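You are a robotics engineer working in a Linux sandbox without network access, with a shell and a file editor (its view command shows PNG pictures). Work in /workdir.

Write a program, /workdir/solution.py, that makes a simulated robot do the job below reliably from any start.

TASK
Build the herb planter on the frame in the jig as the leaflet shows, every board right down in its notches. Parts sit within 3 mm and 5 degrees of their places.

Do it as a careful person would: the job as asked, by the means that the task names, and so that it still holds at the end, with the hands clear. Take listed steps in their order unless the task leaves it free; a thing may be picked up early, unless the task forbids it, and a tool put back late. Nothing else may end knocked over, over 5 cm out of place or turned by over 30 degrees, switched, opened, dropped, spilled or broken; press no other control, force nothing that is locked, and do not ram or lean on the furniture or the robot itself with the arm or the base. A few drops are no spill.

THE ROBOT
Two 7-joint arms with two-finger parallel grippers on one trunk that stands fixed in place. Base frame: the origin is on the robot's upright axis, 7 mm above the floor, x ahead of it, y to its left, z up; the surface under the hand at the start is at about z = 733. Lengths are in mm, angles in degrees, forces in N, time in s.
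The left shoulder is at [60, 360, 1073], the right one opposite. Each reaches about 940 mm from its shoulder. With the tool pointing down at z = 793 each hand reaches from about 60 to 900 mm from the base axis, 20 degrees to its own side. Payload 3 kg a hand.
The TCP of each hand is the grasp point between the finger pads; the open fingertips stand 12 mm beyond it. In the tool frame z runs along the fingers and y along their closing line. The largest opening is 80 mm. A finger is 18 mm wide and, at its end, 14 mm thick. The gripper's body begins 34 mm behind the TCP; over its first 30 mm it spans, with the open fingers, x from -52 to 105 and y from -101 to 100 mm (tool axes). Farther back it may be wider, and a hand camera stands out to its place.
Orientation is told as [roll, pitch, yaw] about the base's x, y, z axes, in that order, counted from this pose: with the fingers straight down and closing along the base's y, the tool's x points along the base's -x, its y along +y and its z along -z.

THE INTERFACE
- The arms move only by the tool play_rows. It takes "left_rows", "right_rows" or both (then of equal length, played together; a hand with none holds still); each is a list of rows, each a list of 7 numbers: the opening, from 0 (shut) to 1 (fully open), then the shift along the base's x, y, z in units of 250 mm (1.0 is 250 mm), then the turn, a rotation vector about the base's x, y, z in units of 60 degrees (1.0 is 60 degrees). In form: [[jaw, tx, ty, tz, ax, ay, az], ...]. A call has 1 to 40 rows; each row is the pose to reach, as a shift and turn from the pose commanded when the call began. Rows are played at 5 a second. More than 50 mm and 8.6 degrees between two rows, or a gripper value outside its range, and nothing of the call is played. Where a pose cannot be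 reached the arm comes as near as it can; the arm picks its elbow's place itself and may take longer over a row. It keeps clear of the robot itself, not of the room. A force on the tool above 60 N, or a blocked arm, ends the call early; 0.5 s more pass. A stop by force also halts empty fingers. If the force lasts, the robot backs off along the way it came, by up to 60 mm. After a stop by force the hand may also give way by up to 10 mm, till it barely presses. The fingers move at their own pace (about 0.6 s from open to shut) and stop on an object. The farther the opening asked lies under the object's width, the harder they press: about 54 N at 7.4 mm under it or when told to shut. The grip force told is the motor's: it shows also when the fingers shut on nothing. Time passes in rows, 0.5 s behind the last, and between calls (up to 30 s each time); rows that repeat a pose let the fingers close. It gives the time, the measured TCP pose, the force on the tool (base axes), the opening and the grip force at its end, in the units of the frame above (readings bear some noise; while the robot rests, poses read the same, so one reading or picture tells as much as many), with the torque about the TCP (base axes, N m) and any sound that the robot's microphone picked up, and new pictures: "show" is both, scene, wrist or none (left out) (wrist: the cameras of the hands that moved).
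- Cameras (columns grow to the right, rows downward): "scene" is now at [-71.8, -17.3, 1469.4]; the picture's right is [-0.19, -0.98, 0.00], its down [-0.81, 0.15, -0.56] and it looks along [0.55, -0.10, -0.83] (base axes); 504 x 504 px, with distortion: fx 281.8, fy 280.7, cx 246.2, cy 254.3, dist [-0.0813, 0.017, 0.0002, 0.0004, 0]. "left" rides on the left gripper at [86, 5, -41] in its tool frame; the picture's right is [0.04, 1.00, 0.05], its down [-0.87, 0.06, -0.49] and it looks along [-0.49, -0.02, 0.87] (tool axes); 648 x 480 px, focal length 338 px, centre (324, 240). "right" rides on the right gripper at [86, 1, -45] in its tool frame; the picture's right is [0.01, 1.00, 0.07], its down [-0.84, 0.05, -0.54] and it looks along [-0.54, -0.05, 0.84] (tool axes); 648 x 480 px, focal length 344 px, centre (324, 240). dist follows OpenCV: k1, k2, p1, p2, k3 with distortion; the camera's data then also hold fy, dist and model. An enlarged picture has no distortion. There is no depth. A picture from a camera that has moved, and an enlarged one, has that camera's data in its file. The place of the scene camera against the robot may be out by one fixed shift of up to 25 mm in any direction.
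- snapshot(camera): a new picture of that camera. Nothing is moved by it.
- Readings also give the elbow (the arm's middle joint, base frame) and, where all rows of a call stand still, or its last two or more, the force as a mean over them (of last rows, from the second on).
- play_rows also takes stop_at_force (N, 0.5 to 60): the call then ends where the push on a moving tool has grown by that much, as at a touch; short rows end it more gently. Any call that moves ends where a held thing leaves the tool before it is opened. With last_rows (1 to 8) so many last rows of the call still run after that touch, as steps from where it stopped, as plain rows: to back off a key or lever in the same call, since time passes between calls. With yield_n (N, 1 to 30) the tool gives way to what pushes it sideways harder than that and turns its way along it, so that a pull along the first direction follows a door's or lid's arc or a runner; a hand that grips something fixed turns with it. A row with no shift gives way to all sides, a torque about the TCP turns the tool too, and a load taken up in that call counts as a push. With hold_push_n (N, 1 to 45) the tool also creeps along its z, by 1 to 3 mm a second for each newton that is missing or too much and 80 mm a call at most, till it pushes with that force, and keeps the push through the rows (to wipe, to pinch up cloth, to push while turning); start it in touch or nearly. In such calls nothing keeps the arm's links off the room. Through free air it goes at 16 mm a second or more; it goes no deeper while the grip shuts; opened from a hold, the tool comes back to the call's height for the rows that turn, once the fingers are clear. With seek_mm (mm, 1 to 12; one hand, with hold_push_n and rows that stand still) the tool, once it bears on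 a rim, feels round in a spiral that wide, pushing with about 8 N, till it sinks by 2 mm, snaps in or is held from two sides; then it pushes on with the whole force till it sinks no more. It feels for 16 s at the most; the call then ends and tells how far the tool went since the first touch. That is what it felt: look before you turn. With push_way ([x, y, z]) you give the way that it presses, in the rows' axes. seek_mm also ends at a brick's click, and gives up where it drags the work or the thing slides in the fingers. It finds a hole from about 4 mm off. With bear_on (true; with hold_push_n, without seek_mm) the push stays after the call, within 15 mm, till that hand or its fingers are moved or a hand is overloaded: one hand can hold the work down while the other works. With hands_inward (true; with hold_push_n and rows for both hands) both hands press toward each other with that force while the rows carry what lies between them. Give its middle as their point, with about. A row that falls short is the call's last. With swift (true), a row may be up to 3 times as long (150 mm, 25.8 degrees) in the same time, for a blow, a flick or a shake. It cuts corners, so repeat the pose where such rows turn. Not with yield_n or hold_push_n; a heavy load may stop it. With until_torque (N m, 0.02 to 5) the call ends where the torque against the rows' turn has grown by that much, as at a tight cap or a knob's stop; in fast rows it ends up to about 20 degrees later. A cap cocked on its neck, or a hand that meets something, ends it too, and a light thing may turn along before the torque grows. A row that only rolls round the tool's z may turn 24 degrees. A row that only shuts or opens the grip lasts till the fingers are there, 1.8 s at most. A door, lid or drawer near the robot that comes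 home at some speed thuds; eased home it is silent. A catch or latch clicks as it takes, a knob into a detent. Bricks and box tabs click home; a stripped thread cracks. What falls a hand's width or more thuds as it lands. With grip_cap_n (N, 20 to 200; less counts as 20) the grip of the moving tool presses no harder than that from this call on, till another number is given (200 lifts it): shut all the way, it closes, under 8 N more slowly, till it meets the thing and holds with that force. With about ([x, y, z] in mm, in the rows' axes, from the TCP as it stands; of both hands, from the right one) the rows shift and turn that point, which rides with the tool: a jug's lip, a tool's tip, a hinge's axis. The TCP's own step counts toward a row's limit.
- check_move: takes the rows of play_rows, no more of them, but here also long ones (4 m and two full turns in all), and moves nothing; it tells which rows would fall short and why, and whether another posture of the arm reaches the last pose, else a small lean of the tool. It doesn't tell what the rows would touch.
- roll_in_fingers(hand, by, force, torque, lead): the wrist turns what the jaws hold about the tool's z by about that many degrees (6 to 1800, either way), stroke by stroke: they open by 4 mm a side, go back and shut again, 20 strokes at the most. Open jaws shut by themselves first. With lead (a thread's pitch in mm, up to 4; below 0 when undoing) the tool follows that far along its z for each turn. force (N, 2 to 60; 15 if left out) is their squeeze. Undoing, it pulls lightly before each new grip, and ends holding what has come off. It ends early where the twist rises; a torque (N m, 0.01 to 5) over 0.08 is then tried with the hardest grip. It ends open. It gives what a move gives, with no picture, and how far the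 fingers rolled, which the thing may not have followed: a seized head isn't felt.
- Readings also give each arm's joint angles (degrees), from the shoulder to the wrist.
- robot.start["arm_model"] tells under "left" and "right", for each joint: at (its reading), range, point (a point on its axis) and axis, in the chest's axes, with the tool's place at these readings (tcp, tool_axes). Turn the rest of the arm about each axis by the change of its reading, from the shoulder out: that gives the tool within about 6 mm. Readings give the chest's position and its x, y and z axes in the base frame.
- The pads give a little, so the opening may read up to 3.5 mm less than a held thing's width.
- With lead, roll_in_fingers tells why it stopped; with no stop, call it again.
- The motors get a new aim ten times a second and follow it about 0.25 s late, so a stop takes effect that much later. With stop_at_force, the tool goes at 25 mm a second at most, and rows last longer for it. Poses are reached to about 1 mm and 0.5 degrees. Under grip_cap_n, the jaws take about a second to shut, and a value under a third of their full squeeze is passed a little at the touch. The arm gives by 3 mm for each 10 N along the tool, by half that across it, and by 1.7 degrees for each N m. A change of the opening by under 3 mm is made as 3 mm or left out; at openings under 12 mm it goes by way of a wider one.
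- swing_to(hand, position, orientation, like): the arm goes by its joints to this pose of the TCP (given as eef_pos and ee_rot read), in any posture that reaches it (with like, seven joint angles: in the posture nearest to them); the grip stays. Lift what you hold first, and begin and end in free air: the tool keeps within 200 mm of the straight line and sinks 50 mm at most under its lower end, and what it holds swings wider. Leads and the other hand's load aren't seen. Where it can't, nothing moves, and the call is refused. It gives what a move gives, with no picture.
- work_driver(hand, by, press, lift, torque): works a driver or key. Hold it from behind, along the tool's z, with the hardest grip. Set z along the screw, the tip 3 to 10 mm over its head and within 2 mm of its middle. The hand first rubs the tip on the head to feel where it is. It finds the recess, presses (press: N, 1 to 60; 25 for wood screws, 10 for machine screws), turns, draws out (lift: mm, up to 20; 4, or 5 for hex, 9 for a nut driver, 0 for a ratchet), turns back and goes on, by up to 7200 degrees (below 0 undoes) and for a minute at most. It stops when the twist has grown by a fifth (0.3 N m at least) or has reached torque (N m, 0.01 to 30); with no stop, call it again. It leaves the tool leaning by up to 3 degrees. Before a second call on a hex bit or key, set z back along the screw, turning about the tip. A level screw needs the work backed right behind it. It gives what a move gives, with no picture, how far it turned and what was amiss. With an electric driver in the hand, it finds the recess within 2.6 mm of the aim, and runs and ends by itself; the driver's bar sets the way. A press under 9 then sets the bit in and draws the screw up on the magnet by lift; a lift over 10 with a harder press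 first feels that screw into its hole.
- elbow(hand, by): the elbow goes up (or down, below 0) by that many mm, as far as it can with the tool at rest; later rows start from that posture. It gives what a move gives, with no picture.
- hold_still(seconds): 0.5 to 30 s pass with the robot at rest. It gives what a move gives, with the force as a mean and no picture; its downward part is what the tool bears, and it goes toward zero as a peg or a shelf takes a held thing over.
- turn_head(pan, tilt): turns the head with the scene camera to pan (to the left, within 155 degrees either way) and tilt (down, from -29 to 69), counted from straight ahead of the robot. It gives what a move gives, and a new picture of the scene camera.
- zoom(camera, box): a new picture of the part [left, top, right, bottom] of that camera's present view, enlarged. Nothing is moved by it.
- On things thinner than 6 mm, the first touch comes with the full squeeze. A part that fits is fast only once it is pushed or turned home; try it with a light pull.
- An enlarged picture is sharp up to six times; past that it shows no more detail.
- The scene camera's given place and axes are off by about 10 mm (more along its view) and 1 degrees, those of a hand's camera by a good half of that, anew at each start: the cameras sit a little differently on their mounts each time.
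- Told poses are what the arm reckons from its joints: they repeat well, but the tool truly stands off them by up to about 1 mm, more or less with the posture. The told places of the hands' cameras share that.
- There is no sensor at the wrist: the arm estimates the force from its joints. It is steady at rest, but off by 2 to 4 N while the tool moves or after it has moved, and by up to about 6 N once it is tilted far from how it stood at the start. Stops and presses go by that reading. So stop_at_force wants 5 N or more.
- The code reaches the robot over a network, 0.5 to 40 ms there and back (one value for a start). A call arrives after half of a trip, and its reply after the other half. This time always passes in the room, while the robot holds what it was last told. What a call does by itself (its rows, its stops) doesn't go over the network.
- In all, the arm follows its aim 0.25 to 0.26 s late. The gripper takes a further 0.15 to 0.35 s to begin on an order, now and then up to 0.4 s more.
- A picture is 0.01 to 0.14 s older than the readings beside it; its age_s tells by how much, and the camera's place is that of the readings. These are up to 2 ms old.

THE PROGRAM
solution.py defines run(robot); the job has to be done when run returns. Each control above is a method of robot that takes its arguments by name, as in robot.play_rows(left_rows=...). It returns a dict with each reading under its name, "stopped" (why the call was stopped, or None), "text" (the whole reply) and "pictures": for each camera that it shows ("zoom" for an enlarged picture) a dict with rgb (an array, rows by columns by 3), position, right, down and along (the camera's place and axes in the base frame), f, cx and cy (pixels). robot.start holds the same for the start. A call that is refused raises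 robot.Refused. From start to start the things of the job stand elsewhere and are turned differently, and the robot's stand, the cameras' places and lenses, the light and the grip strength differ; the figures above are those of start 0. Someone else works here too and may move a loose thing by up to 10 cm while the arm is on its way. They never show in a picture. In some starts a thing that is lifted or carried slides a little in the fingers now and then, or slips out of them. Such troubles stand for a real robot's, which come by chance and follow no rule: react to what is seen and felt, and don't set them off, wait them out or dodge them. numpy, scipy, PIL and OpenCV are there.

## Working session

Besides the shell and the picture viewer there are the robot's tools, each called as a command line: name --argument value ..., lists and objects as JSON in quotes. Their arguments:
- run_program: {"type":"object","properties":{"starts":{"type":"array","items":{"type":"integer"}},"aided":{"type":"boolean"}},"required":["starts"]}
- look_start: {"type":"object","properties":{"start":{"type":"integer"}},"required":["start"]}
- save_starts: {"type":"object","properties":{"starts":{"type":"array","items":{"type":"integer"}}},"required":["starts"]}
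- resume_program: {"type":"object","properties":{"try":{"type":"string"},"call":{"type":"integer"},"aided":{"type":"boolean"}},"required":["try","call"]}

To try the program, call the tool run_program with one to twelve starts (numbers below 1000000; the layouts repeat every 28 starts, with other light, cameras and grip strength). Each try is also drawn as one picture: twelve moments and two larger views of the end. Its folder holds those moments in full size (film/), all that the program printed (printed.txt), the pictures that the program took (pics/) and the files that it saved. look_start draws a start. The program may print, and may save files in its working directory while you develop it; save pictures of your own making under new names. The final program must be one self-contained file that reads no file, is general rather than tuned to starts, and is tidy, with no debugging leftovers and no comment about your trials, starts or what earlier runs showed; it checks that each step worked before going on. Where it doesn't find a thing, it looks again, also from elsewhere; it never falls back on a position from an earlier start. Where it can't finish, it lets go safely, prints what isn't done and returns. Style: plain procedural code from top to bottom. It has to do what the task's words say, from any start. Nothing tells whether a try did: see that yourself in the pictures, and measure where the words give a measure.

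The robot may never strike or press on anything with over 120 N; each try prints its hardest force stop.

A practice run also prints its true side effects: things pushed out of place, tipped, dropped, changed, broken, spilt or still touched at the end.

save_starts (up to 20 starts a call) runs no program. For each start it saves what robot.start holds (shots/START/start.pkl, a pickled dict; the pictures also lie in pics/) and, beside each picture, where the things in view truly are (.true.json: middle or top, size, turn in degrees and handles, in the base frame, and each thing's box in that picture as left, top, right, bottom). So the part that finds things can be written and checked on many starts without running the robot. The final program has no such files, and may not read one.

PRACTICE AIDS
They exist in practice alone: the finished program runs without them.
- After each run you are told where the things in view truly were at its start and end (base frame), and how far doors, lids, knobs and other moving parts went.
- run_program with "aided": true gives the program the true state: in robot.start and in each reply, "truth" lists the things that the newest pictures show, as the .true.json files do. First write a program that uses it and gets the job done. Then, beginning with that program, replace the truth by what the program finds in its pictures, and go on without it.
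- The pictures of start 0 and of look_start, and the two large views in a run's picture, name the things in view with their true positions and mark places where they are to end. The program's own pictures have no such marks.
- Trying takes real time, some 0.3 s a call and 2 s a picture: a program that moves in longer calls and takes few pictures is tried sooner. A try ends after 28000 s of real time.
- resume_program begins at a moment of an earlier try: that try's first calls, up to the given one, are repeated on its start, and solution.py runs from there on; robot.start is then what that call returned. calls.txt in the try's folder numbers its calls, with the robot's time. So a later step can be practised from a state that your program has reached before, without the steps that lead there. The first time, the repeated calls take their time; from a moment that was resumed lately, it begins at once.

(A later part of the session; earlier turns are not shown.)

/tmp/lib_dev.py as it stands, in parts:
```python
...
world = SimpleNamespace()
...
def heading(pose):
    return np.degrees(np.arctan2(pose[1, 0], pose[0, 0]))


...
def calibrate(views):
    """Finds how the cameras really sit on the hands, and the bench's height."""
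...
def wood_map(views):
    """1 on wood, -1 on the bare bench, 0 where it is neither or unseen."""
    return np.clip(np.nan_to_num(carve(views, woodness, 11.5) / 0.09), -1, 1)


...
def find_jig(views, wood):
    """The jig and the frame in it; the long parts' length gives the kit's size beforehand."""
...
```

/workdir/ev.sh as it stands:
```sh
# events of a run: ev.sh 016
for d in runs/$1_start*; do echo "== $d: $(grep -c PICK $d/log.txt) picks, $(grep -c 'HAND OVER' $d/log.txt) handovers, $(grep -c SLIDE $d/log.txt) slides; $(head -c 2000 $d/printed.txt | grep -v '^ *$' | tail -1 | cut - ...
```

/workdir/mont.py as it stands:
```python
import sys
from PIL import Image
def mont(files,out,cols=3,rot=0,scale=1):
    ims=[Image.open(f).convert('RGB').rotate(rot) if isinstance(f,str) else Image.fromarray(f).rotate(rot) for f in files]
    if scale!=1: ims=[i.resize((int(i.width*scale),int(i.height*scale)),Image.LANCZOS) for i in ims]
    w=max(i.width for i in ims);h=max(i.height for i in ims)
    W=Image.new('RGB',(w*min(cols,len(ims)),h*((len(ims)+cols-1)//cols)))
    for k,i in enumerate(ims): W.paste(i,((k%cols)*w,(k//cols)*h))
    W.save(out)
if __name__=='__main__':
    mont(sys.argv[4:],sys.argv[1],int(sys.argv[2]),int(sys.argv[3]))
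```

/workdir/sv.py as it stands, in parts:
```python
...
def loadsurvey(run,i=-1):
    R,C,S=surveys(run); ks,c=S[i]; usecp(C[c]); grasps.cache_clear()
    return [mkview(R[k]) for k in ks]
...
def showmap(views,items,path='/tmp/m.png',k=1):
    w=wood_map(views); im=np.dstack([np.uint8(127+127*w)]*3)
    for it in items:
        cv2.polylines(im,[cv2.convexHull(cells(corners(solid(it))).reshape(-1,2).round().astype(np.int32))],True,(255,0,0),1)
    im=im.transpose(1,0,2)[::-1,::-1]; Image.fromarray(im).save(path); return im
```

run_program --starts '[114,115,116,117,118,119,120,121,122,123,124,125]'

```text
start 114: the program ran to its end; ended at 713 s after 493 calls; force stops 0; side effects: none; picture: runs/024_start114/film.png
truly, at the start (base frame, mm): floor slat middle [804.0, -420.0, 744.0], turned -118.0 degrees; floor slat middle [909.0, -483.0, 744.0], turned 115.0 degrees; floor slat middle [807.0, -558.0, 744.0], turned 50.0 degrees; long notched board middle [709.0, -42.0, 756.0], turned -1.0 degrees; long notched board middle [729.0, 11.0, 756.0], turned -8.0 degrees; short notched board middle [674.0, -423.0, 756.0], turned 3.0 degrees; short notched board middle [643.0, -473.0, 756.0], turned 16.0 degrees; long notched board middle [470.0, -349.0, 756.0], turned 40.0 degrees; long notched board middle [691.0, 101.0, 756.0], turned 14.0 degrees; short notched board middle [662.0, -514.0, 756.0], turned 5.0 degrees; short notched board middle [651.0, -549.0, 756.0], turned 3.0 degrees; long notched board middle [559.0, -605.0, 756.0], turned 3.0 degrees; long notched board middle [699.0, 264.0, 743.0], turned -173.0 degrees; short notched board middle [742.0, 182.0, 756.0], turned 5.0 degrees; short notched board middle [755.0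, -694.0, 743.0], turned 57.0 degrees; dowelled strip middle [486.0, 26.0, 753.0], turned -79.0 degrees
truly, at the end (base frame, mm): floor slat middle [693.0, -223.0, 765.0], turned 177.0 degrees; floor slat middle [690.0, -281.0, 765.0], turned -3.0 degrees; long notched board middle [746.0, -226.0, 765.0], turned 87.0 degrees; long notched board middle [640.0, -220.0, 765.0], turned -93.0 degrees; short notched board middle [688.0, -315.0, 784.0], turned -3.0 degrees; short notched board middle [698.0, -131.0, 784.0], turned -3.0 degrees; long notched board middle [746.0, -226.0, 803.0], turned 87.0 degrees; long notched board middle [640.0, -220.0, 803.0], turned -93.0 degrees; short notched board middle [688.0, -315.0, 823.0], turned -3.0 degrees; short notched board middle [698.0, -131.0, 823.0], turned -3.0 degrees; long notched board middle [746.0, -226.0, 842.0], turned 87.0 degrees; long notched board middle [640.0, -220.0, 842.0], turned -93.0 degrees; short notched board middle [688.0, -314.0, 861.0], turned 177.0 degrees; short notched board middle [698.0, -131.0, 861.0], turned -3.0 degrees; dowelled strip middle [640.0, -220.0, 878.0], turned -93.0 degrees; dowelled strip middle [746.0, -226.0, 878.0], turned -93.0 degrees

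start 115: the program ran to its end; ended at 729 s after 486 calls; force stops 0; side effects: none; picture: runs/024_start115/film.png
truly, at the start (base frame, mm): floor slat middle [903.0, -361.0, 742.0], turned 89.0 degrees; floor slat middle [845.0, -493.0, 742.0], turned 58.0 degrees; floor slat middle [665.0, -648.0, 742.0], turned -112.0 degrees; long notched board middle [650.0, -496.0, 753.0], turned -174.0 degrees; long notched board middle [768.0, 124.0, 753.0], turned -9.0 degrees; short notched board middle [608.0, -316.0, 753.0], turned 7.0 degrees; short notched board middle [631.0, -270.0, 753.0], turned -3.0 degrees; long notched board middle [524.0, -152.0, 753.0], turned 93.0 degrees; long notched board middle [665.0, 211.0, 753.0], turned -2.0 degrees; short notched board middle [548.0, -370.0, 753.0], turned 13.0 degrees; short notched board middle [775.0, -372.0, 753.0], turned 21.0 degrees; long notched board middle [614.0, 45.0, 753.0], turned -170.0 degrees; long notched board middle [584.0, 306.0, 741.0], turned 6.0 degrees; short notched board middle [557.0, -450.0, 753.0], turned 8.0 degrees; short notched board middle [654.0, 85.0, 753.0], turned -172.0 degrees; dowelled strip middle [670.0, 265.0, 751.0], turned -176.0 degrees
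truly, at the end (base frame, mm): floor slat middle [678.0, -169.0, 762.0], turned 180.0 degrees; floor slat middle [678.0, -53.0, 762.0], turned 0.0 degrees; floor slat middle [678.0, -111.0, 762.0], turned 180.0 degrees; long notched board middle [732.0, -111.0, 839.0], turned -90.0 degrees; long notched board middle [732.0, -111.0, 801.0], turned -90.0 degrees; short notched board middle [679.0, -203.0, 820.0], turned 0.0 degrees; short notched board middle [678.0, -203.0, 781.0], turned 0.0 degrees; long notched board middle [731.0, -112.0, 762.0], turned 90.0 degrees; long notched board middle [626.0, -111.0, 801.0], turned -90.0 degrees; short notched board middle [678.0, -202.0, 858.0], turned 0.0 degrees; short notched board middle [679.0, -20.0, 820.0], turned 0.0 degrees; long notched board middle [625.0, -112.0, 762.0], turned -90.0 degrees; long notched board middle [626.0, -111.0, 839.0], turned 90.0 degrees; short notched board middle [679.0, -19.0, 858.0], turned 0.0 degrees; short notched board middle [679.0, -20.0, 781.0], turned 0.0 degrees; dowelled strip middle [626.0, -111.0, 875.0], turned 90.0 degrees

start 116: the program ran to its end; ended at 846 s after 557 calls; force stops 0; side effects: none; picture: runs/024_start116/film.png
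truly, at the start (base frame, mm): floor slat middle [858.0, -385.0, 755.0], turned 36.0 degrees; floor slat middle [777.0, -501.0, 755.0], turned -111.0 degrees; floor slat middle [860.0, -667.0, 755.0], turned -45.0 degrees; long notched board middle [761.0, 0.0, 766.0], turned -13.0 degrees; long notched board middle [599.0, -435.0, 766.0], turned -17.0 degrees; short notched board middle [486.0, -219.0, 766.0], turned 123.0 degrees; short notched board middle [645.0, -401.0, 766.0], turned -7.0 degrees; long notched board middle [785.0, 81.0, 766.0], turned -13.0 degrees; long notched board middle [757.0, 137.0, 754.0], turned 162.0 degrees; short notched board middle [769.0, 42.0, 766.0], turned -16.0 degrees; short notched board middle [612.0, -486.0, 766.0], turned -11.0 degrees; long notched board middle [825.0, 178.0, 754.0], turned 167.0 degrees; long notched board middle [911.0, 309.0, 754.0], turned 111.0 degrees; short notched board middle [628.0, -548.0, 754.0], turned -11.0 degrees; short notched board middle [692.0, -712.0, 754.0], turned 1.0 degrees; dowelled strip middle [551.0, -25.0, 764.0], turned -177.0 degrees
truly, at the end (base frame, mm): floor slat middle [707.0, -242.0, 775.0], turned 170.0 degrees; long notched board middle [770.0, -194.0, 775.0], turned -100.0 degrees; long notched board middle [665.0, -176.0, 775.0], turned 80.0 degrees; short notched board middle [702.0, -276.0, 833.0], turned 170.0 degrees; short notched board middle [701.0, -275.0, 795.0], turned -10.0 degrees; long notched board middle [770.0, -195.0, 814.0], turned -100.0 degrees; long notched board middle [665.0, -176.0, 814.0], turned -100.0 degrees; short notched board middle [733.0, -95.0, 795.0], turned -10.0 degrees; short notched board middle [734.0, -95.0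, 833.0], turned 170.0 degrees; long notched board middle [769.0, -195.0, 852.0], turned -100.0 degrees; long notched board middle [665.0, -176.0, 852.0], turned -100.0 degrees; short notched board middle [701.0, -276.0, 872.0], turned 170.0 degrees; short notched board middle [733.0, -95.0, 872.0], turned -10.0 degrees; dowelled strip middle [770.0, -195.0, 889.0], turned -100.0 degrees; dowelled strip middle [665.0, -176.0, 889.0], turned -100.0 degrees; dark cap rail middle [770.0, -195.0, 898.0], turned -100.0 degrees

start 117: the program ran to its end; ended at 768 s after 509 calls; force stops 0; side effects: none; picture: runs/024_start117/film.png
truly, at the start (base frame, mm): floor slat middle [806.0, -358.0, 750.0], turned 104.0 degrees; floor slat middle [897.0, -469.0, 750.0], turned 85.0 degrees; floor slat middle [728.0, -549.0, 750.0], turned -95.0 degrees; long notched board middle [696.0, 59.0, 761.0], turned -15.0 degrees; long notched board middle [481.0, -9.0, 761.0], turned 93.0 degrees; short notched board middle [681.0, -281.0, 761.0], turned -12.0 degrees; short notched board middle [715.0, 211.0, 761.0], turned 178.0 degrees; long notched board middle [708.0, 176.0, 761.0], turned -7.0 degrees; long notched board middle [572.0, -333.0, 761.0], turned 171.0 degrees; short notched board middle [370.0, -253.0, 761.0], turned -23.0 degrees; short notched board middle [577.0, -413.0, 761.0], turned -16.0 degrees; long notched board middle [532.0, -467.0, 761.0], turned 165.0 degrees; long notched board middle [739.0, 376.0, 749.0], turned 154.0 degrees; short notched board middle [733.0, 268.0, 761.0], turned 175.0 degrees; short notched board middle [466.0, -573.0, 749.0], turned 149.0 degrees; dowelled strip middle [667.0, 127.0, 759.0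], turned -23.0 degrees
truly, at the end (base frame, mm): long notched board middle [728.0, -110.0, 771.0], turned -97.0 degrees; long notched board middle [620.0, -96.0, 771.0], turned 83.0 degrees; short notched board middle [664.0, -196.0, 790.0], turned -7.0 degrees; short notched board middle [664.0, -196.0, 830.0], turned -7.0 degrees; long notched board middle [621.0, -97.0, 810.0], turned -97.0 degrees; long notched board middle [729.0, -110.0, 810.0], turned -97.0 degrees; short notched board middle [686.0, -10.0, 830.0], turned 173.0 degrees; short notched board middle [686.0, -10.0, 790.0], turned -7.0 degrees; long notched board middle [729.0, -109.0, 849.0], turned -97.0 degrees; long notched board middle [621.0, -96.0, 849.0], turned -97.0 degrees; short notched board middle [664.0, -196.0, 869.0], turned -7.0 degrees; short notched board middle [686.0, -10.0, 869.0], turned 173.0 degrees; dowelled strip middle [729.0, -109.0, 886.0], turned -97.0 degrees; dowelled strip middle [621.0, -96.0, 886.0], turned 83.0 degrees; dark cap rail middle [729.0, -108.0, 896.0], turned 84.0 degrees; dark cap rail middle [621.0, -95.0, 896.0], turned -96.0 degrees

start 118: the program ran to its end; ended at 787 s after 532 calls; force stops 0; side effects: none; picture: runs/024_start118/film.png
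truly, at the start (base frame, mm): floor slat middle [828.0, -292.0, 741.0], turned -20.0 degrees; floor slat middle [666.0, -568.0, 741.0], turned -115.0 degrees; floor slat middle [757.0, -419.0, 741.0], turned 10.0 degrees; long notched board middle [636.0, -495.0, 752.0], turned 7.0 degrees; long notched board middle [705.0, 115.0, 752.0], turned -5.0 degrees; short notched board middle [589.0, -290.0, 752.0], turned -13.0 degrees; short notched board middle [372.0, -159.0, 752.0], turned 128.0 degrees; long notched board middle [590.0, -334.0, 752.0], turned -5.0 degrees; long notched board middle [665.0, 236.0, 752.0], turned -16.0 degrees; short notched board middle [603.0, -378.0, 740.0], turned -3.0 degrees; short notched board middle [585.0, -445.0, 752.0], turned -7.0 degrees; long notched board middle [721.0, 78.0, 752.0], turned 175.0 degrees; long notched board middle [631.0, 410.0, 740.0], turned 163.0 degrees; short notched board middle [729.0, 298.0, 752.0], turned 161.0 degrees; short notched board middle [480.0, -599.0, 740.0], turned -86.0 degrees; dowelled strip middle [475.0, -42.0, 750.0], turned -90.0 degrees
truly, at the end (base frame, mm): long notched board middle [700.0, -111.0, 843.0], turned 85.0 degrees; long notched board middle [699.0, -111.0, 802.0], turned -95.0 degrees; short notched board middle [636.0, -202.0, 782.0], turned -5.0 degrees; short notched board middle [652.0, -11.0, 782.0], turned 175.0 degrees; long notched board middle [699.0, -111.0, 762.0], turned 85.0 degrees; long notched board middle [589.0, -101.0, 802.0], turned -95.0 degrees; short notched board middle [652.0, -10.0, 822.0], turned -5.0 degrees; short notched board middle [636.0, -202.0, 822.0], turned -5.0 degrees; long notched board middle [588.0, -102.0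, 762.0], turned 85.0 degrees; long notched board middle [589.0, -102.0, 843.0], turned -95.0 degrees; short notched board middle [636.0, -202.0, 863.0], turned -5.0 degrees; short notched board middle [652.0, -11.0, 863.0], turned -5.0 degrees; dowelled strip middle [588.0, -101.0, 880.0], turned -95.0 degrees; dowelled strip middle [699.0, -111.0, 880.0], turned -95.0 degrees; dark cap rail middle [699.0, -110.0, 891.0], turned 85.0 degrees; dark cap rail middle [589.0, -101.0, 891.0], turned -95.0 degrees

start 119: the program ran to its end; ended at 839 s after 566 calls; force stops 0; side effects: none; picture: runs/024_start119/film.png
truly, at the start (base frame, mm): floor slat middle [778.0, -545.0, 757.0], turned 145.0 degrees; floor slat middle [856.0, -696.0, 757.0], turned 3.0 degrees; floor slat middle [680.0, -678.0, 757.0], turned -6.0 degrees; long notched board middle [773.0, -196.0, 769.0], turned -15.0 degrees; long notched board middle [770.0, 35.0, 769.0], turned 159.0 degrees; short notched board middle [617.0, -489.0, 769.0], turned -10.0 degrees; short notched board middle [525.0, -510.0, 769.0], turned -24.0 degrees; long notched board middle [814.0, -76.0, 756.0], turned 164.0 degrees; long notched board middle [502.0, -316.0, 769.0], turned 65.0 degrees; short notched board middle [500.0, -538.0, 769.0], turned -25.0 degrees; short notched board middle [730.0, -126.0, 769.0], turned 166.0 degrees; long notched board middle [551.0, -602.0, 769.0], turned -7.0 degrees; long notched board middle [827.0, 124.0, 756.0], turned 159.0 degrees; short notched board middle [526.0, -676.0, 756.0], turned -14.0 degrees; short notched board middle [706.0, -791.0, 756.0], turned 134.0 degrees; dowelled strip middle [501.0, -41.0, 766.0], turned -71.0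 degrees
truly, at the end (base frame, mm): long notched board middle [619.0, -310.0, 779.0], turned 75.0 degrees; long notched board middle [619.0, -311.0, 819.0], turned 75.0 degrees; short notched board middle [649.0, -418.0, 799.0], turned -15.0 degrees; short notched board middle [649.0, -418.0, 839.0], turned -15.0 degrees; long notched board middle [727.0, -339.0, 860.0], turned 75.0 degrees; long notched board middle [727.0, -339.0, 779.0], turned 75.0 degrees; short notched board middle [697.0, -232.0, 839.0], turned -15.0 degrees; short notched board middle [698.0, -232.0, 799.0], turned 165.0 degrees; long notched board middle [727.0, -339.0, 819.0], turned 75.0 degrees; long notched board middle [619.0, -310.0, 860.0], turned -105.0 degrees; short notched board middle [649.0, -417.0, 880.0], turned 165.0 degrees; short notched board middle [698.0, -231.0, 880.0], turned 165.0 degrees; dowelled strip middle [727.0, -338.0, 897.0], turned -105.0 degrees; dowelled strip middle [620.0, -310.0, 897.0], turned -105.0 degrees; dark cap rail middle [728.0, -338.0, 908.0], turned 75.0 degrees; dark cap rail middle [620.0, -310.0, 908.0], turned 75.0 degrees

start 120: the program ran to its end; ended at 376 s after 269 calls; force stops 0; side effects: pl floor3 on the floor; pl floor3 was dropped, not set down; picture: runs/024_start120/film.png
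truly, at the start (base frame, mm): floor slat middle [725.0, -349.0, 746.0], turned 2.0 degrees; floor slat middle [774.0, -433.0, 746.0], turned 14.0 degrees; floor slat middle [627.0, -672.0, 746.0], turned -162.0 degrees; long notched board middle [455.0, 68.0, 757.0], turned 105.0 degrees; long notched board middle [550.0, -359.0, 757.0], turned -2.0 degrees; short notched board middle [589.0, -277.0, 757.0], turned -18.0 degrees; short notched board middle [627.0, 27.0, 757.0], turned -19.0 degrees; long notched board middle [578.0, -504.0, 757.0], turned -174.0 degrees; long notched board middle [381.0, -185.0, 757.0], turned 103.0 degrees; short notched board middle [600.0, -407.0, 757.0], turned -12.0 degrees; short notched board middle [500.0, -443.0, 745.0], turned -8.0 degrees; long notched board middle [703.0, 236.0, 757.0], turned 2.0 degrees; long notched board middle [675.0, 297.0, 745.0], turned -6.0 degrees; short notched board middle [656.0, 143.0, 757.0], turned 180.0 degrees; short notched board middle [507.0, -585.0, 745.0], turned -162.0 degrees; dowelled strip middle [681.0, 185.0, 754.0], turned 4.0 degrees
truly, at the end (base frame, mm): floor slat middle [725.0, -349.0, 746.0], turned 2.0 degrees; floor slat middle [774.0, -433.0, 746.0], turned 14.0 degrees; floor slat middle [401.0, -840.0, 6.0], turned 80.0 degrees; long notched board middle [455.0, 68.0, 757.0], turned 105.0 degrees; long notched board middle [550.0, -359.0, 757.0], turned -2.0 degrees; short notched board middle [589.0, -277.0, 757.0], turned -18.0 degrees; short notched board middle [627.0, 27.0, 757.0], turned -19.0 degrees; long notched board middle [578.0, -504.0, 757.0], turned -174.0 degrees; long notched board middle [381.0, -185.0, 757.0], turned 103.0 degrees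; short notched board middle [600.0, -407.0, 757.0], turned -12.0 degrees; short notched board middle [500.0, -443.0, 745.0], turned -8.0 degrees; long notched board middle [703.0, 236.0, 757.0], turned 2.0 degrees; long notched board middle [675.0, 297.0, 745.0], turned -6.0 degrees; short notched board middle [656.0, 143.0, 757.0], turned 180.0 degrees; short notched board middle [507.0, -585.0, 745.0], turned -162.0 degrees; dowelled strip middle [681.0, 185.0, 754.0], turned 4.0 degrees

start 121: the program ran to its end; ended at 758 s after 521 calls; force stops 0; side effects: none; picture: runs/024_start121/film.png
truly, at the start (base frame, mm): floor slat middle [877.0, -383.0, 743.0], turned 176.0 degrees; floor slat middle [831.0, -474.0, 743.0], turned -14.0 degrees; floor slat middle [779.0, -628.0, 743.0], turned 45.0 degrees; long notched board middle [627.0, -575.0, 754.0], turned 20.0 degrees; long notched board middle [676.0, 17.0, 754.0], turned -5.0 degrees; short notched board middle [706.0, -366.0, 754.0], turned 2.0 degrees; short notched board middle [569.0, -407.0, 754.0], turned -1.0 degrees; long notched board middle [649.0, 113.0, 754.0], turned 22.0 degrees; long notched board middle [497.0, -2.0, 754.0], turned -89.0 degrees; short notched board middle [661.0, -457.0, 754.0], turned -5.0 degrees; short notched board middle [600.0, -516.0, 742.0], turned -177.0 degrees; long notched board middle [619.0, 210.0, 754.0], turned 16.0 degrees; long notched board middle [642.0, 310.0, 742.0], turned -168.0 degrees; short notched board middle [666.0, -21.0, 754.0], turned 2.0 degrees; short notched board middle [484.0, -669.0, 742.0], turned 172.0 degrees; dowelled strip middle [375.0, -265.0, 752.0], turned -79.0 degrees
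truly, at the end (base frame, mm): long notched board middle [607.0, -197.0, 802.0], turned 93.0 degrees; long notched board middle [714.0, -191.0, 763.0], turned 93.0 degrees; short notched board middle [665.0, -286.0, 783.0], turned 3.0 degrees; short notched board middle [665.0, -287.0, 822.0], turned 3.0 degrees; long notched board middle [714.0, -191.0, 802.0], turned 93.0 degrees; long notched board middle [607.0, -196.0, 763.0], turned -87.0 degrees; short notched board middle [656.0, -102.0, 822.0], turned 3.0 degrees; short notched board middle [665.0, -286.0, 861.0], turned 3.0 degrees; long notched board middle [714.0, -192.0, 841.0], turned -87.0 degrees; long notched board middle [607.0, -197.0, 841.0], turned -87.0 degrees; short notched board middle [656.0, -102.0, 783.0], turned 3.0 degrees; short notched board middle [656.0, -102.0, 861.0], turned -177.0 degrees; dowelled strip middle [714.0, -191.0, 877.0], turned -87.0 degrees; dowelled strip middle [607.0, -196.0, 877.0], turned -87.0 degrees; dark cap rail middle [607.0, -196.0, 887.0], turned -87.0 degrees; dark cap rail middle [714.0, -191.0, 887.0], turned -87.0 degrees

start 122: the program ran to its end; ended at 904 s after 604 calls; force stops 0; side effects: none; picture: runs/024_start122/film.png
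truly, at the start (base frame, mm): floor slat middle [819.0, -122.0, 740.0], turned -67.0 degrees; floor slat middle [773.0, -262.0, 740.0], turned 40.0 degrees; floor slat middle [903.0, -216.0, 740.0], turned -34.0 degrees; long notched board middle [491.0, 364.0, 752.0], turned -172.0 degrees; long notched board middle [397.0, -163.0, 752.0], turned 172.0 degrees; short notched board middle [613.0, -136.0, 752.0], turned 4.0 degrees; short notched board middle [662.0, 227.0, 752.0], turned 179.0 degrees; long notched board middle [636.0, 324.0, 752.0], turned -3.0 degrees; long notched board middle [623.0, 276.0, 752.0], turned -178.0 degrees; short notched board middle [628.0, -233.0, 739.0], turned -176.0 degrees; short notched board middle [591.0, -291.0, 752.0], turned -4.0 degrees; long notched board middle [664.0, 456.0, 752.0], turned 26.0 degrees; long notched board middle [542.0, 506.0, 739.0], turned 9.0 degrees; short notched board middle [438.0, 169.0, 752.0], turned -100.0 degrees; short notched board middle [812.0, -400.0, 739.0], turned -162.0 degrees; dowelled strip middle [667.0, -186.0, 749.0], turned -177.0 degrees
truly, at the end (base frame, mm): long notched board middle [616.0, 45.0, 800.0], turned 95.0 degrees; long notched board middle [723.0, 55.0, 800.0], turned 95.0 degrees; short notched board middle [661.0, 142.0, 780.0], turned -175.0 degrees; short notched board middle [677.0, -42.0, 780.0], turned 5.0 degrees; long notched board middle [615.0, 45.0, 761.0], turned -85.0 degrees; long notched board middle [722.0, 55.0, 761.0], turned 95.0 degrees; short notched board middle [677.0, -42.0, 858.0], turned -175.0 degrees; short notched board middle [661.0, 143.0, 819.0], turned -175.0 degrees; long notched board middle [723.0, 55.0, 839.0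], turned -85.0 degrees; long notched board middle [616.0, 46.0, 839.0], turned 95.0 degrees; short notched board middle [677.0, -42.0, 819.0], turned -175.0 degrees; short notched board middle [661.0, 143.0, 858.0], turned -175.0 degrees; dowelled strip middle [616.0, 46.0, 876.0], turned -85.0 degrees; dowelled strip middle [723.0, 56.0, 876.0], turned -85.0 degrees; dark cap rail middle [722.0, 56.0, 885.0], turned -85.0 degrees; dark cap rail middle [616.0, 46.0, 885.0], turned 95.0 degrees

start 123: the program ran to its end; ended at 755 s after 507 calls; force stops 0; side effects: none; picture: runs/024_start123/film.png
truly, at the start (base frame, mm): floor slat middle [813.0, -452.0, 749.0], turned -8.0 degrees; floor slat middle [758.0, -515.0, 749.0], turned -9.0 degrees; floor slat middle [701.0, -682.0, 749.0], turned 112.0 degrees; long notched board middle [743.0, -78.0, 761.0], turned -10.0 degrees; long notched board middle [558.0, -61.0, 761.0], turned -106.0 degrees; short notched board middle [599.0, -390.0, 761.0], turned -22.0 degrees; short notched board middle [590.0, -426.0, 761.0], turned -26.0 degrees; long notched board middle [798.0, 44.0, 761.0], turned -6.0 degrees; long notched board middle [746.0, 95.0, 761.0], turned 3.0 degrees; short notched board middle [602.0, -497.0, 761.0], turned -2.0 degrees; short notched board middle [592.0, -546.0, 761.0], turned 12.0 degrees; long notched board middle [753.0, 176.0, 761.0], turned -16.0 degrees; long notched board middle [897.0, 270.0, 748.0], turned 160.0 degrees; short notched board middle [400.0, -528.0, 748.0], turned 164.0 degrees; short notched board middle [525.0, -753.0, 748.0], turned 23.0 degrees; dowelled strip middle [754.0, 8.0, 758.0], turned 168.0 degrees
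truly, at the end (base frame, mm): floor slat middle [698.0, -221.0, 769.0], turned -13.0 degrees; floor slat middle [685.0, -277.0, 769.0], turned 167.0 degrees; long notched board middle [749.0, -233.0, 769.0], turned 77.0 degrees; long notched board middle [647.0, -209.0, 769.0], turned -103.0 degrees; short notched board middle [678.0, -309.0, 788.0], turned -13.0 degrees; short notched board middle [720.0, -133.0, 788.0], turned -13.0 degrees; long notched board middle [750.0, -233.0, 807.0], turned -103.0 degrees; long notched board middle [648.0, -209.0, 807.0], turned -103.0 degrees; short notched board middle [678.0, -309.0, 826.0], turned -13.0 degrees; short notched board middle [721.0, -133.0, 826.0], turned -13.0 degrees; long notched board middle [750.0, -233.0, 845.0], turned -103.0 degrees; long notched board middle [648.0, -209.0, 845.0], turned -103.0 degrees; short notched board middle [678.0, -310.0, 865.0], turned -13.0 degrees; short notched board middle [720.0, -133.0, 865.0], turned -13.0 degrees; dowelled strip middle [750.0, -233.0, 881.0], turned 77.0 degrees; dowelled strip middle [648.0, -209.0, 881.0], turned -103.0 degrees

start 124: the program ran to its end; ended at 815 s after 538 calls; force stops 0; side effects: none; picture: runs/024_start124/film.png
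truly, at the start (base frame, mm): floor slat middle [792.0, -304.0, 754.0], turned -65.0 degrees; floor slat middle [740.0, -503.0, 754.0], turned -117.0 degrees; floor slat middle [532.0, -619.0, 754.0], turned -132.0 degrees; long notched board middle [697.0, 72.0, 753.0], turned 162.0 degrees; long notched board middle [690.0, 148.0, 765.0], turned -4.0 degrees; short notched board middle [589.0, -248.0, 753.0], turned 174.0 degrees; short notched board middle [669.0, -315.0, 765.0], turned -12.0 degrees; long notched board middle [730.0, 181.0, 765.0], turned -6.0 degrees; long notched board middle [711.0, 236.0, 765.0], turned -10.0 degrees; short notched board middle [728.0, 298.0, 765.0], turned -10.0 degrees; short notched board middle [656.0, -405.0, 765.0], turned -2.0 degrees; long notched board middle [638.0, -345.0, 765.0], turned -13.0 degrees; long notched board middle [776.0, 406.0, 753.0], turned -3.0 degrees; short notched board middle [540.0, -445.0, 753.0], turned 179.0 degrees; short notched board middle [576.0, -495.0, 765.0], turned 7.0 degrees; dowelled strip middle [473.0, -30.0, 763.0], turned 68.0 degrees
truly, at the end (base frame, mm): floor slat middle [674.0, -94.0, 774.0], turned 172.0 degrees; floor slat middle [666.0, -151.0, 774.0], turned 173.0 degrees; long notched board middle [726.0, -102.0, 850.0], turned -97.0 degrees; long notched board middle [622.0, -87.0, 774.0], turned -97.0 degrees; short notched board middle [686.0, -4.0, 793.0], turned 173.0 degrees; short notched board middle [662.0, -185.0, 793.0], turned -7.0 degrees; long notched board middle [727.0, -101.0, 812.0], turned 83.0 degrees; long notched board middle [622.0, -88.0, 812.0], turned -97.0 degrees; short notched board middle [686.0, -4.0, 831.0], turned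 -7.0 degrees; short notched board middle [663.0, -185.0, 831.0], turned -7.0 degrees; long notched board middle [726.0, -101.0, 774.0], turned 83.0 degrees; long notched board middle [622.0, -88.0, 850.0], turned 83.0 degrees; short notched board middle [686.0, -4.0, 870.0], turned 173.0 degrees; short notched board middle [662.0, -185.0, 870.0], turned -7.0 degrees; dowelled strip middle [727.0, -101.0, 886.0], turned 82.0 degrees; dowelled strip middle [622.0, -88.0, 886.0], turned -98.0 degrees

start 125: the program ran to its end; ended at 846 s after 550 calls; force stops 0; side effects: none; picture: runs/024_start125/film.png
truly, at the start (base frame, mm): floor slat middle [929.0, -416.0, 741.0], turned 39.0 degrees; floor slat middle [821.0, -285.0, 741.0], turned -168.0 degrees; floor slat middle [807.0, -378.0, 741.0], turned -102.0 degrees; long notched board middle [619.0, 89.0, 752.0], turned 21.0 degrees; long notched board middle [680.0, 161.0, 752.0], turned -3.0 degrees; short notched board middle [617.0, -258.0, 752.0], turned -4.0 degrees; short notched board middle [567.0, -310.0, 752.0], turned 17.0 degrees; long notched board middle [708.0, 203.0, 740.0], turned 175.0 degrees; long notched board middle [742.0, 261.0, 740.0], turned -1.0 degrees; short notched board middle [637.0, -344.0, 752.0], turned 8.0 degrees; short notched board middle [445.0, -211.0, 752.0], turned -77.0 degrees; long notched board middle [618.0, -408.0, 752.0], turned 171.0 degrees; long notched board middle [717.0, 421.0, 740.0], turned -5.0 degrees; short notched board middle [501.0, -454.0, 740.0], turned 180.0 degrees; short notched board middle [589.0, -571.0, 740.0], turned 45.0 degrees; dowelled strip middle [438.0, 56.0, 749.0], turned -75.0 degrees
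truly, at the end (base frame, mm): floor slat middle [657.0, -126.0, 760.0], turned 179.0 degrees; floor slat middle [658.0, -16.0, 760.0], turned 179.0 degrees; floor slat middle [657.0, -71.0, 760.0], turned 179.0 degrees; long notched board middle [708.0, -72.0, 760.0], turned 89.0 degrees; long notched board middle [606.0, -70.0, 760.0], turned -91.0 degrees; short notched board middle [656.0, -159.0, 779.0], turned -1.0 degrees; short notched board middle [656.0, -159.0, 816.0], turned -1.0 degrees; long notched board middle [606.0, -71.0, 797.0], turned -91.0 degrees; long notched board middle [708.0, -72.0, 834.0], turned 89.0 degrees; short notched board middle [658.0, 16.0, 816.0], turned -1.0 degrees; short notched board middle [659.0, 17.0, 779.0], turned -1.0 degrees; long notched board middle [708.0, -72.0, 797.0], turned -91.0 degrees; long notched board middle [606.0, -71.0, 834.0], turned 89.0 degrees; short notched board middle [656.0, -160.0, 853.0], turned 179.0 degrees; short notched board middle [658.0, 16.0, 853.0], turned -1.0 degrees; dowelled strip middle [708.0, -72.0, 869.0], turned -91.0 degrees
```

```bash
cd /workdir && bash ev.sh 024 150; head -40 runs/024_start120/log.txt | cut -c1-200
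```

```text
== runs/024_start114: 22 picks, 2 handovers, 3 slides; The planter is built.
 55 73.4 loose [3, 6, 6, 2, 2] [0.84 0.86 0.87] 0.87 0
 493 712.7 END 19
== runs/024_start115: 22 picks, 1 handovers, 2 slides; The planter is built.
 52 75.0 loose [3, 6, 6, 2, 2] [0.79 0.8 0.81] 0.85 0
 60 110.2 DETOUR [4.3, 56.2, 5.2, 77.1, -67.2, 29.7, -87.1] [ 858.18 -252.36 820.73] [array([553.96, 24.48, 0.56]), array([719.63, 103.15, 136.69])]
 486 729.3 END 19
== runs/024_start116: 25 picks, 5 handovers, 1 slides; The planter is built.
 55 77.0 loose [3, 6, 6, 2, 2] [0.8 0.81 0.82] 0.85 0
 557 846.2 END 19
== runs/024_start117: 22 picks, 2 handovers, 3 slides; The planter is built.
 58 84.0 loose [3, 6, 6, 2, 2] [0.75 0.78 0.79] 0.82 0
 509 767.7 END 19
== runs/024_start118: 23 picks, 3 handovers, 3 slides; The planter is built.
 58 84.8 loose [3, 6, 6, 2, 2] [0.76 0.77 0.78] 0.84 0
 532 787.0 END 19
== runs/024_start119: 26 picks, 4 handovers, 1 slides; The planter is built.
 57 78.1 loose [3, 6, 6, 2, 2] [0.81 0.85 0.87] 0.89 0
 566 839.2 END 19
== runs/024_start120: 1 picks, 0 handovers, 0 slides; Not done: a floor slat could not be fitted; 19 parts are not fitted.
 79 102.2 loose [1, 1, 2, 0, 0] [0.77 0.79 0.8 ] 0.78 0
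 104 141.0 loose [1, 1, 2, 0, 0] [0.78 0.79 0.8 ] 0.78 0
 123 176.9 SOUND ['heard: thud']
 127 179.8 SETBACK the part is not down in its place
 148 207.2 loose [0, 1, 2, 0, 0] [0.76 0.79 0.8 ] 0.78 0
 148 207.2 SETBACK no floor slat was found
 173 240.2 loose [0, 1, 2, 0, 0] [0.78 0.79 0.8 ] 0.78 0
 173 240.2 SETBACK no floor slat was found
 198 274.6 loose [0, 1, 2, 0, 0] [0.77 0.79 0.81] 0.78 0
 198 274.6 SETBACK no floor slat was found
 219 304.5 loose [0, 1, 2, 0, 0] [0.78 0.79 0.8 ] 0.78 0
 219 304.5 SETBACK no floor slat was found
 244 340.5 loose [0, 1, 2, 0, 0] [0.78 0.78 0.8 ] 0.78 0
 244 340.5 SETBACK no floor slat was found
 269 376.0 loose [0, 1, 2, 0, 0] [0.76 0.78 0.81] 0.78 0
 269 376.0 SETBACK no floor slat was found
 269 376.0 END 0
== runs/024_start121: 23 picks, 3 handovers, 1 slides; The planter is built.
 54 72.7 loose [3, 6, 6, 2, 2] [0.82 0.82 0.82] 0.83 0
 475 692.5 WOUND right [31.8, 20.2, -50.3, 125.7, 18.0, 48.0, 56.6] [ 566.24 -526.35 911.39] [ 468.23 46.52 -116.65]
 521 757.6 END 19
== runs/024_start122: 25 picks, 3 handovers, 0 slides; The planter is built.
 58 83.7 loose [3, 6, 6, 2, 2] [0.81 0.81 0.82] 0.84 0
 233 362.8 WOUND left [6.8, 33.6, 46.2, 119.1, -21.2, 52.5, 44.4] [376.81 -70.41 848.44] [495.71 49.84 67.93]
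 411 622.1 WOUND right [-5.6, 4.2, 45.6, 138.0, 89.0, 22.6, -38.0] [477.73 -6.4 963.76] [397.36 25.64 -1.74]
 413 623.9 WOUND right [-5.7, 4.4, 45.5, 137.8, 89.5, 22.7, -38.3] [477.73 -6.4 963.76] [397.36 25.64 -1.74]
 414 624.7 SWING right [-5.7, 4.4, 45.5, 137.8, 89.5, 22.7, -38.3]
 455 679.7 SETBACK the part is not down in its place
 506 739.1 FALLEN strip [722.91 55.52 868.03] [ 0. -0. 1.] 0.79 160.76
 506 739.1 loose [0, 0, 0, 2, 2] [0.79 0.84 0.86] 0.84 15
 604 903.7 END 19
== runs/024_start123: 23 picks, 3 handovers, 1 slides; The planter is built.
 56 76.4 loose [3, 6, 6, 2, 2] [0.77 0.79 0.8 ] 0.84 0
 507 755.4 END 19
== runs/024_start124: 24 picks, 4 handovers, 1 slides; The planter is built.
 58 86.4 loose [3, 6, 6, 2, 2] [0.84 0.85 0.85] 0.88 0
 144 240.6 WOUND left [-31.7, 3.3, 68.0, 137.9, 72.8, 33.6, -25.4] [467.98 5.51 977.28] [405.77 36.47 17.05]
 145 241.4 SWING left [-31.7, 3.3, 68.0, 137.9, 72.8, 33.6, -25.4]
 538 814.8 END 19
== runs/024_start125: 24 picks, 5 handovers, 1 slides; The planter is built.
 59 85.9 FALLEN long [708.4 203.16 739.7 ] [-0. -1. 0.] 0.66 172.03
 59 85.9 loose [3, 6, 6, 2, 2] [0.66 0.76 0.77] 0.85 0
 321 502.4 WOUND left [-17.1, 5.3, 53.4, 137.5, 74.2, 32.6, -27.8] [468.74 5.68 963.91] [406.77 36.1 14.53]
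 322 503.3 SWING left [-17.1, 5.3, 53.4, 137.5, 74.1, 32.6, -27.8]
 550 845.8 END 19
  37   49.6 fingers right [ 4.16  3.01 -7.74] [ 0.26 -1.13 -0.58] 1.29
  37   49.6 fingers left [3.22 1.14 3.14] [-0.36 -0.2   0.03] 1.28
  79  102.2 loose [1, 1, 2, 0, 0] [0.77 0.79 0.8 ] 0.78 0
 104  141.0 loose [1, 1, 2, 0, 0] [0.78 0.79 0.8 ] 0.78 0
 104  141.0 --- checkpoint 0 elbows [-147.8, 399.9, 1321.9] [-138.0, -304.9, 1326.9]
 104  141.0 PICK right slat 2 [ 627.01 -672.78  746.65] grip [ 0.    0.   14.17] jaw 54.5 cost 4.85 True
 109  156.8 confirm slat [-0.78 -0.41 -0.   -0.   -0.    0.03] 0.73 False
 111  160.5 feel [ 0.57 -0.42  0.78 -0.19 -0.06  0.12] [-0.4, 2.8, 1.5] None
 112  162.4 grip 37.1 38.5 49.1 [-0.4, 2.9, 1.3]
 118  171.0 in hand [ 0.82 -0.09 -1.48 -0.03 -0.17 -0.02] 0.75 0.75
 120  172.2 in hand [-0.01 -0.01  0.15 -0.05 -0.2   0.03] 0.73 0.73
 120  172.2 planter [ 1.08  0.72  0.04 -0.04  0.04 -0.07] 0.1
 120  172.2 hover [-0.17  0.09  0.12 -0.2  -0.03 -0.13]
 121  173.4 above [-0.12  0.03 -0.42  0.06 -0.09 -0.08]
 122  175.3 feel [ 0.28  0.03 -0.03  0.06 -0.09 -0.08] [-1.8, 2.1, 0.0] None
 123  176.9 SOUND ['heard: thud']
 127  179.8 planter [ 0.72  0.    0.26  0.   -0.    0.15] 0.05
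 127  179.8 planter [ 0.53  0.15 -0.12 -0.   -0.   -0.01] 0.04
 127  179.8 SEATED slat 0 [-0.68  1.71 -0.13] [ 0.62  2.53 -2.02] 0.18
 127  179.8 SETBACK the part is not down in its place
 148  207.2 loose [0, 1, 2, 0, 0] [0.76 0.79 0.8 ] 0.78 0
 148  207.2 --- checkpoint 0 elbows [-147.8, 399.9, 1321.9] [-131.0, -275.1, 1323.9]
 148  207.2 SETBACK no floor slat was found
 173  240.2 loose [0, 1, 2, 0, 0] [0.78 0.79 0.8 ] 0.78 0
 173  240.2 --- checkpoint 0 elbows [-148.0, 400.1, 1321.9] [-138.0, -299.2, 1326.0]
 173  240.2 SETBACK no floor slat was found
 198  274.6 loose [0, 1, 2, 0, 0] [0.77 0.79 0.81] 0.78 0
 198  274.6 --- checkpoint 0 elbows [-148.0, 400.1, 1321.9] [-133.1, -283.1, 1324.8]
 198  274.6 SETBACK no floor slat was found
 219  304.5 loose [0, 1, 2, 0, 0] [0.78 0.79 0.8 ] 0.78 0
 219  304.5 --- checkpoint 0 elbows [-148.0, 400.1, 1321.9] [-126.0, -253.1, 1318.8]
 219  304.5 SETBACK no floor slat was found
 244  340.5 loose [0, 1, 2, 0, 0] [0.78 0.78 0.8 ] 0.78 0
 244  340.5 --- checkpoint 0 elbows [-148.0, 400.1, 1321.9] [-135.0, -292.9, 1326.0]
 244  340.5 SETBACK no floor slat was found
 269  376.0 loose [0, 1, 2, 0, 0] [0.76 0.78 0.81] 0.78 0
 269  376.0 --- checkpoint 0 elbows [-148.0, 400.1, 1321.9] [-136.1, -283.9, 1322.8]
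 269  376.0 SETBACK no floor slat was found
 269  376.0 END 0
```

View /workdir/runs/024_start120/film.png

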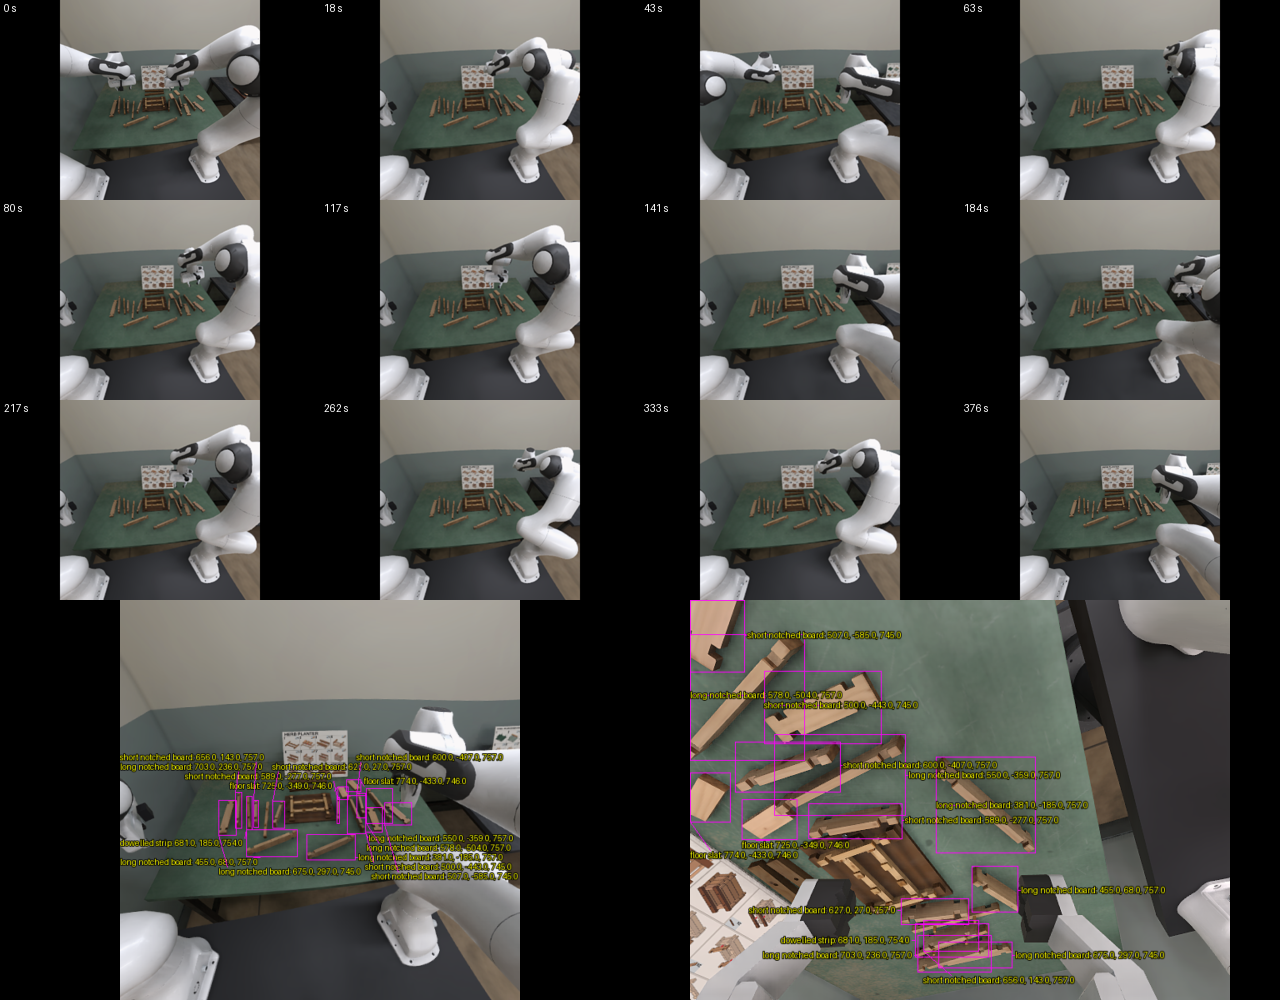

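```bash
cd /workdir && cat sv.py; cat t33.py; ls runs/024_start120; ls runs/024_start120/pics | head -60 | tr '\n' ' '
```

```text
# survey views of a run: surveys(run) -> list of (views, checkpoint after)
from rv import *
import dev
dev.note=note
def surveys(run):
    R=runviews(run); C=cps(run); out=[]; cur=[]
    ends=[int(l.split()[0]) for l in open(f'/workdir/runs/{run}/log.txt') if ' loose [' in l]
    last=0
    for e in ends:
        ks=[k for k in R if last<k<=e and R[k][0][3]['told'][2,3]>1090 and R[k][0][3]['jaw']>59]
        c=[k for k in C if k>=e]
        if c: out.append((ks,min(c)))
        last=e
    return R,C,out
def loadsurvey(run,i=-1):
    R,C,S=surveys(run); ks,c=S[i]; usecp(C[c]); grasps.cache_clear()
    return [mkview(R[k]) for k in ks]
def truths(views):
    T={}
    for v in views:
        for t in v.truth or []:
            if t['name'] in NAME: T[(t['name'],*np.round(np.array(t['centre'])/3))]=t
    out=[]
    for t in T.values():
        if all(np.linalg.norm(np.subtract(t['centre'],u['centre']))>4 for u in out): out.append(t)
    return out
def showmap(views,items,path='/tmp/m.png',k=1):
    w=wood_map(views); im=np.dstack([np.uint8(127+127*w)]*3)
    for it in items:
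        cv2.polylines(im,[cv2.convexHull(cells(corners(solid(it))).reshape(-1,2).round().astype(np.int32))],True,(255,0,0),1)
    im=im.transpose(1,0,2)[::-1,::-1]; Image.fromarray(im).save(path); return im
from sv import *
for d in sys.argv[1:]:
    try: V=loadsurvey(d[5:],0)
    except Exception as e: continue
    f=lambda L:[np.round(apply(inverse(world.jig.pose),corners(solid(l))[0,[0,4]])[:,:2]).ravel() for l in L]
    a=f(of_kind('leaflet',world.fixed)); t0=time.time(); b=f(find_leaflet(V)); print(d[5:],*b,*(np.subtract(b,a) if a and b else []),'%.1f'%(time.time()-t0))
calls.txt
film
film.png
log.txt
pics
printed.txt
solution.py
states.pkl
000_left.json 000_left.png 000_right.json 000_right.png 000_scene.json 000_scene.png 006_right.json 006_right.png 009_right.json 009_right.png 011_right.json 011_right.png 013_right.json 013_right.png 016_right.json 016_right.png 018_right.json 018_right.png 020_right.json 020_right.png 023_right.json 023_right.png 027_left.json 027_left.png 029_left.json 029_left.png 031_left.json 031_left.png 034_left.json 034_left.png 036_left.json 036_left.png 038_left.json 038_left.png 041_left.json 041_left.png 043_left.json 043_left.png 048_right.json 048_right.png 050_right.json 050_right.png 052_right.json 052_right.png 055_right.json 055_right.png 057_right.json 057_right.png 059_right.json 059_right.png 062_right.json 062_right.png 064_right.json 064_right.png 069_right.json 069_right.png 072_right.json 072_right.png 074_right.json 074_right.png 
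```

```bash
cd /workdir && cat > t35.py <<'EOF'
from sv import *
V=loadsurvey('024_start120',0)[:16]
print(world.jig.pose, world.frame.score, world.frame.evidence, world.scale, world.bench)
calibrate(V); print(world.bench)
import dev
F=[]
_f=dev.fit_on_bench
def f(*a,**k):
    r=_f(*a,**k); print(r.pose[:2,3],heading(r.pose),r.score,r.evidence); F.append(r); return r
dev.fit_on_bench=f
r=find_jig(V,wood_map(V)); print(world.scale)
showmap(V,F)
EOF
python t35.py
```

```text
[[   0.99    0.11   -0.    490.98]
 [  -0.11    0.99   -0.   -854.06]
 [  -0.      0.      1.    738.95]
 [   0.      0.      0.      1.  ]] 0.4899087468763673 2.6339772938402426 0.9625045729214179 738.9465908597557
fingers right [ 4.15  3.03 -7.76] [ 0.19 -1.26 -0.59] 1.2902334
fingers left [3.18 1.13 3.1 ] [-0.18 -0.26 -0.15] 1.2755315
738.25
[ 455.13 -867.39] -12.774274047934554 0.34092436848227226 -7.308067311687761
[ 457.55 -852.21] -4.889292724421506 0.3824978892478194 -6.075189967696254
[ 457.08 -851.61] -4.960256886161341 0.38723634976503535 -5.585964870911859
[ 479.51 -870.74] -12.674613739214681 0.25077097436349965 -14.543718871464527
[ 479.56 -854.43] -4.5820698811554745 0.43987177875789363 -0.7798730356421899
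[ 479.29 -853.64] -4.484899555414788 0.409886373890191 -3.329430967114149
[ 493.18 -872.37] -12.725156632103168 0.2553085863556197 -12.265559059595962
[ 489.78 -855.25] -5.65134305191382 0.4955642645876206 3.007241462782961
[ 479.51 -853.24] -6.215462272431198 0.47763825949544886 1.8794016456905211
[ 645.09 -129.06] -99.53855454115538 0.2803825843754317 -163.17195383083475
[ 652.55 -119.96] -95.63750520911657 0.3183241633550208 -126.40880317918004
[ 656.14 -130.23] -92.40252843380787 0.2884550950661584 -152.01375554274495
[ 633.2  -131.85] -97.2934613425588 0.2530479592928119 -189.46786316031503
[ 651.11 -133.61] -96.05819497741794 0.457209469872296 6.935510017148715
[ 666.64 -135.33] -96.13020271753558 0.31269129537403134 -123.85245157262375
[ 630.01 -146.98] -96.09116718100267 0.21039493165493886 -238.88625314002599
[ 649.39 -149.27] -95.65099107636873 0.32565419697606646 -122.23192437252669
[ 654.25 -149.64] -92.04963430245138 0.2582486968489872 -183.50599711551925
0.9507525444030762
```

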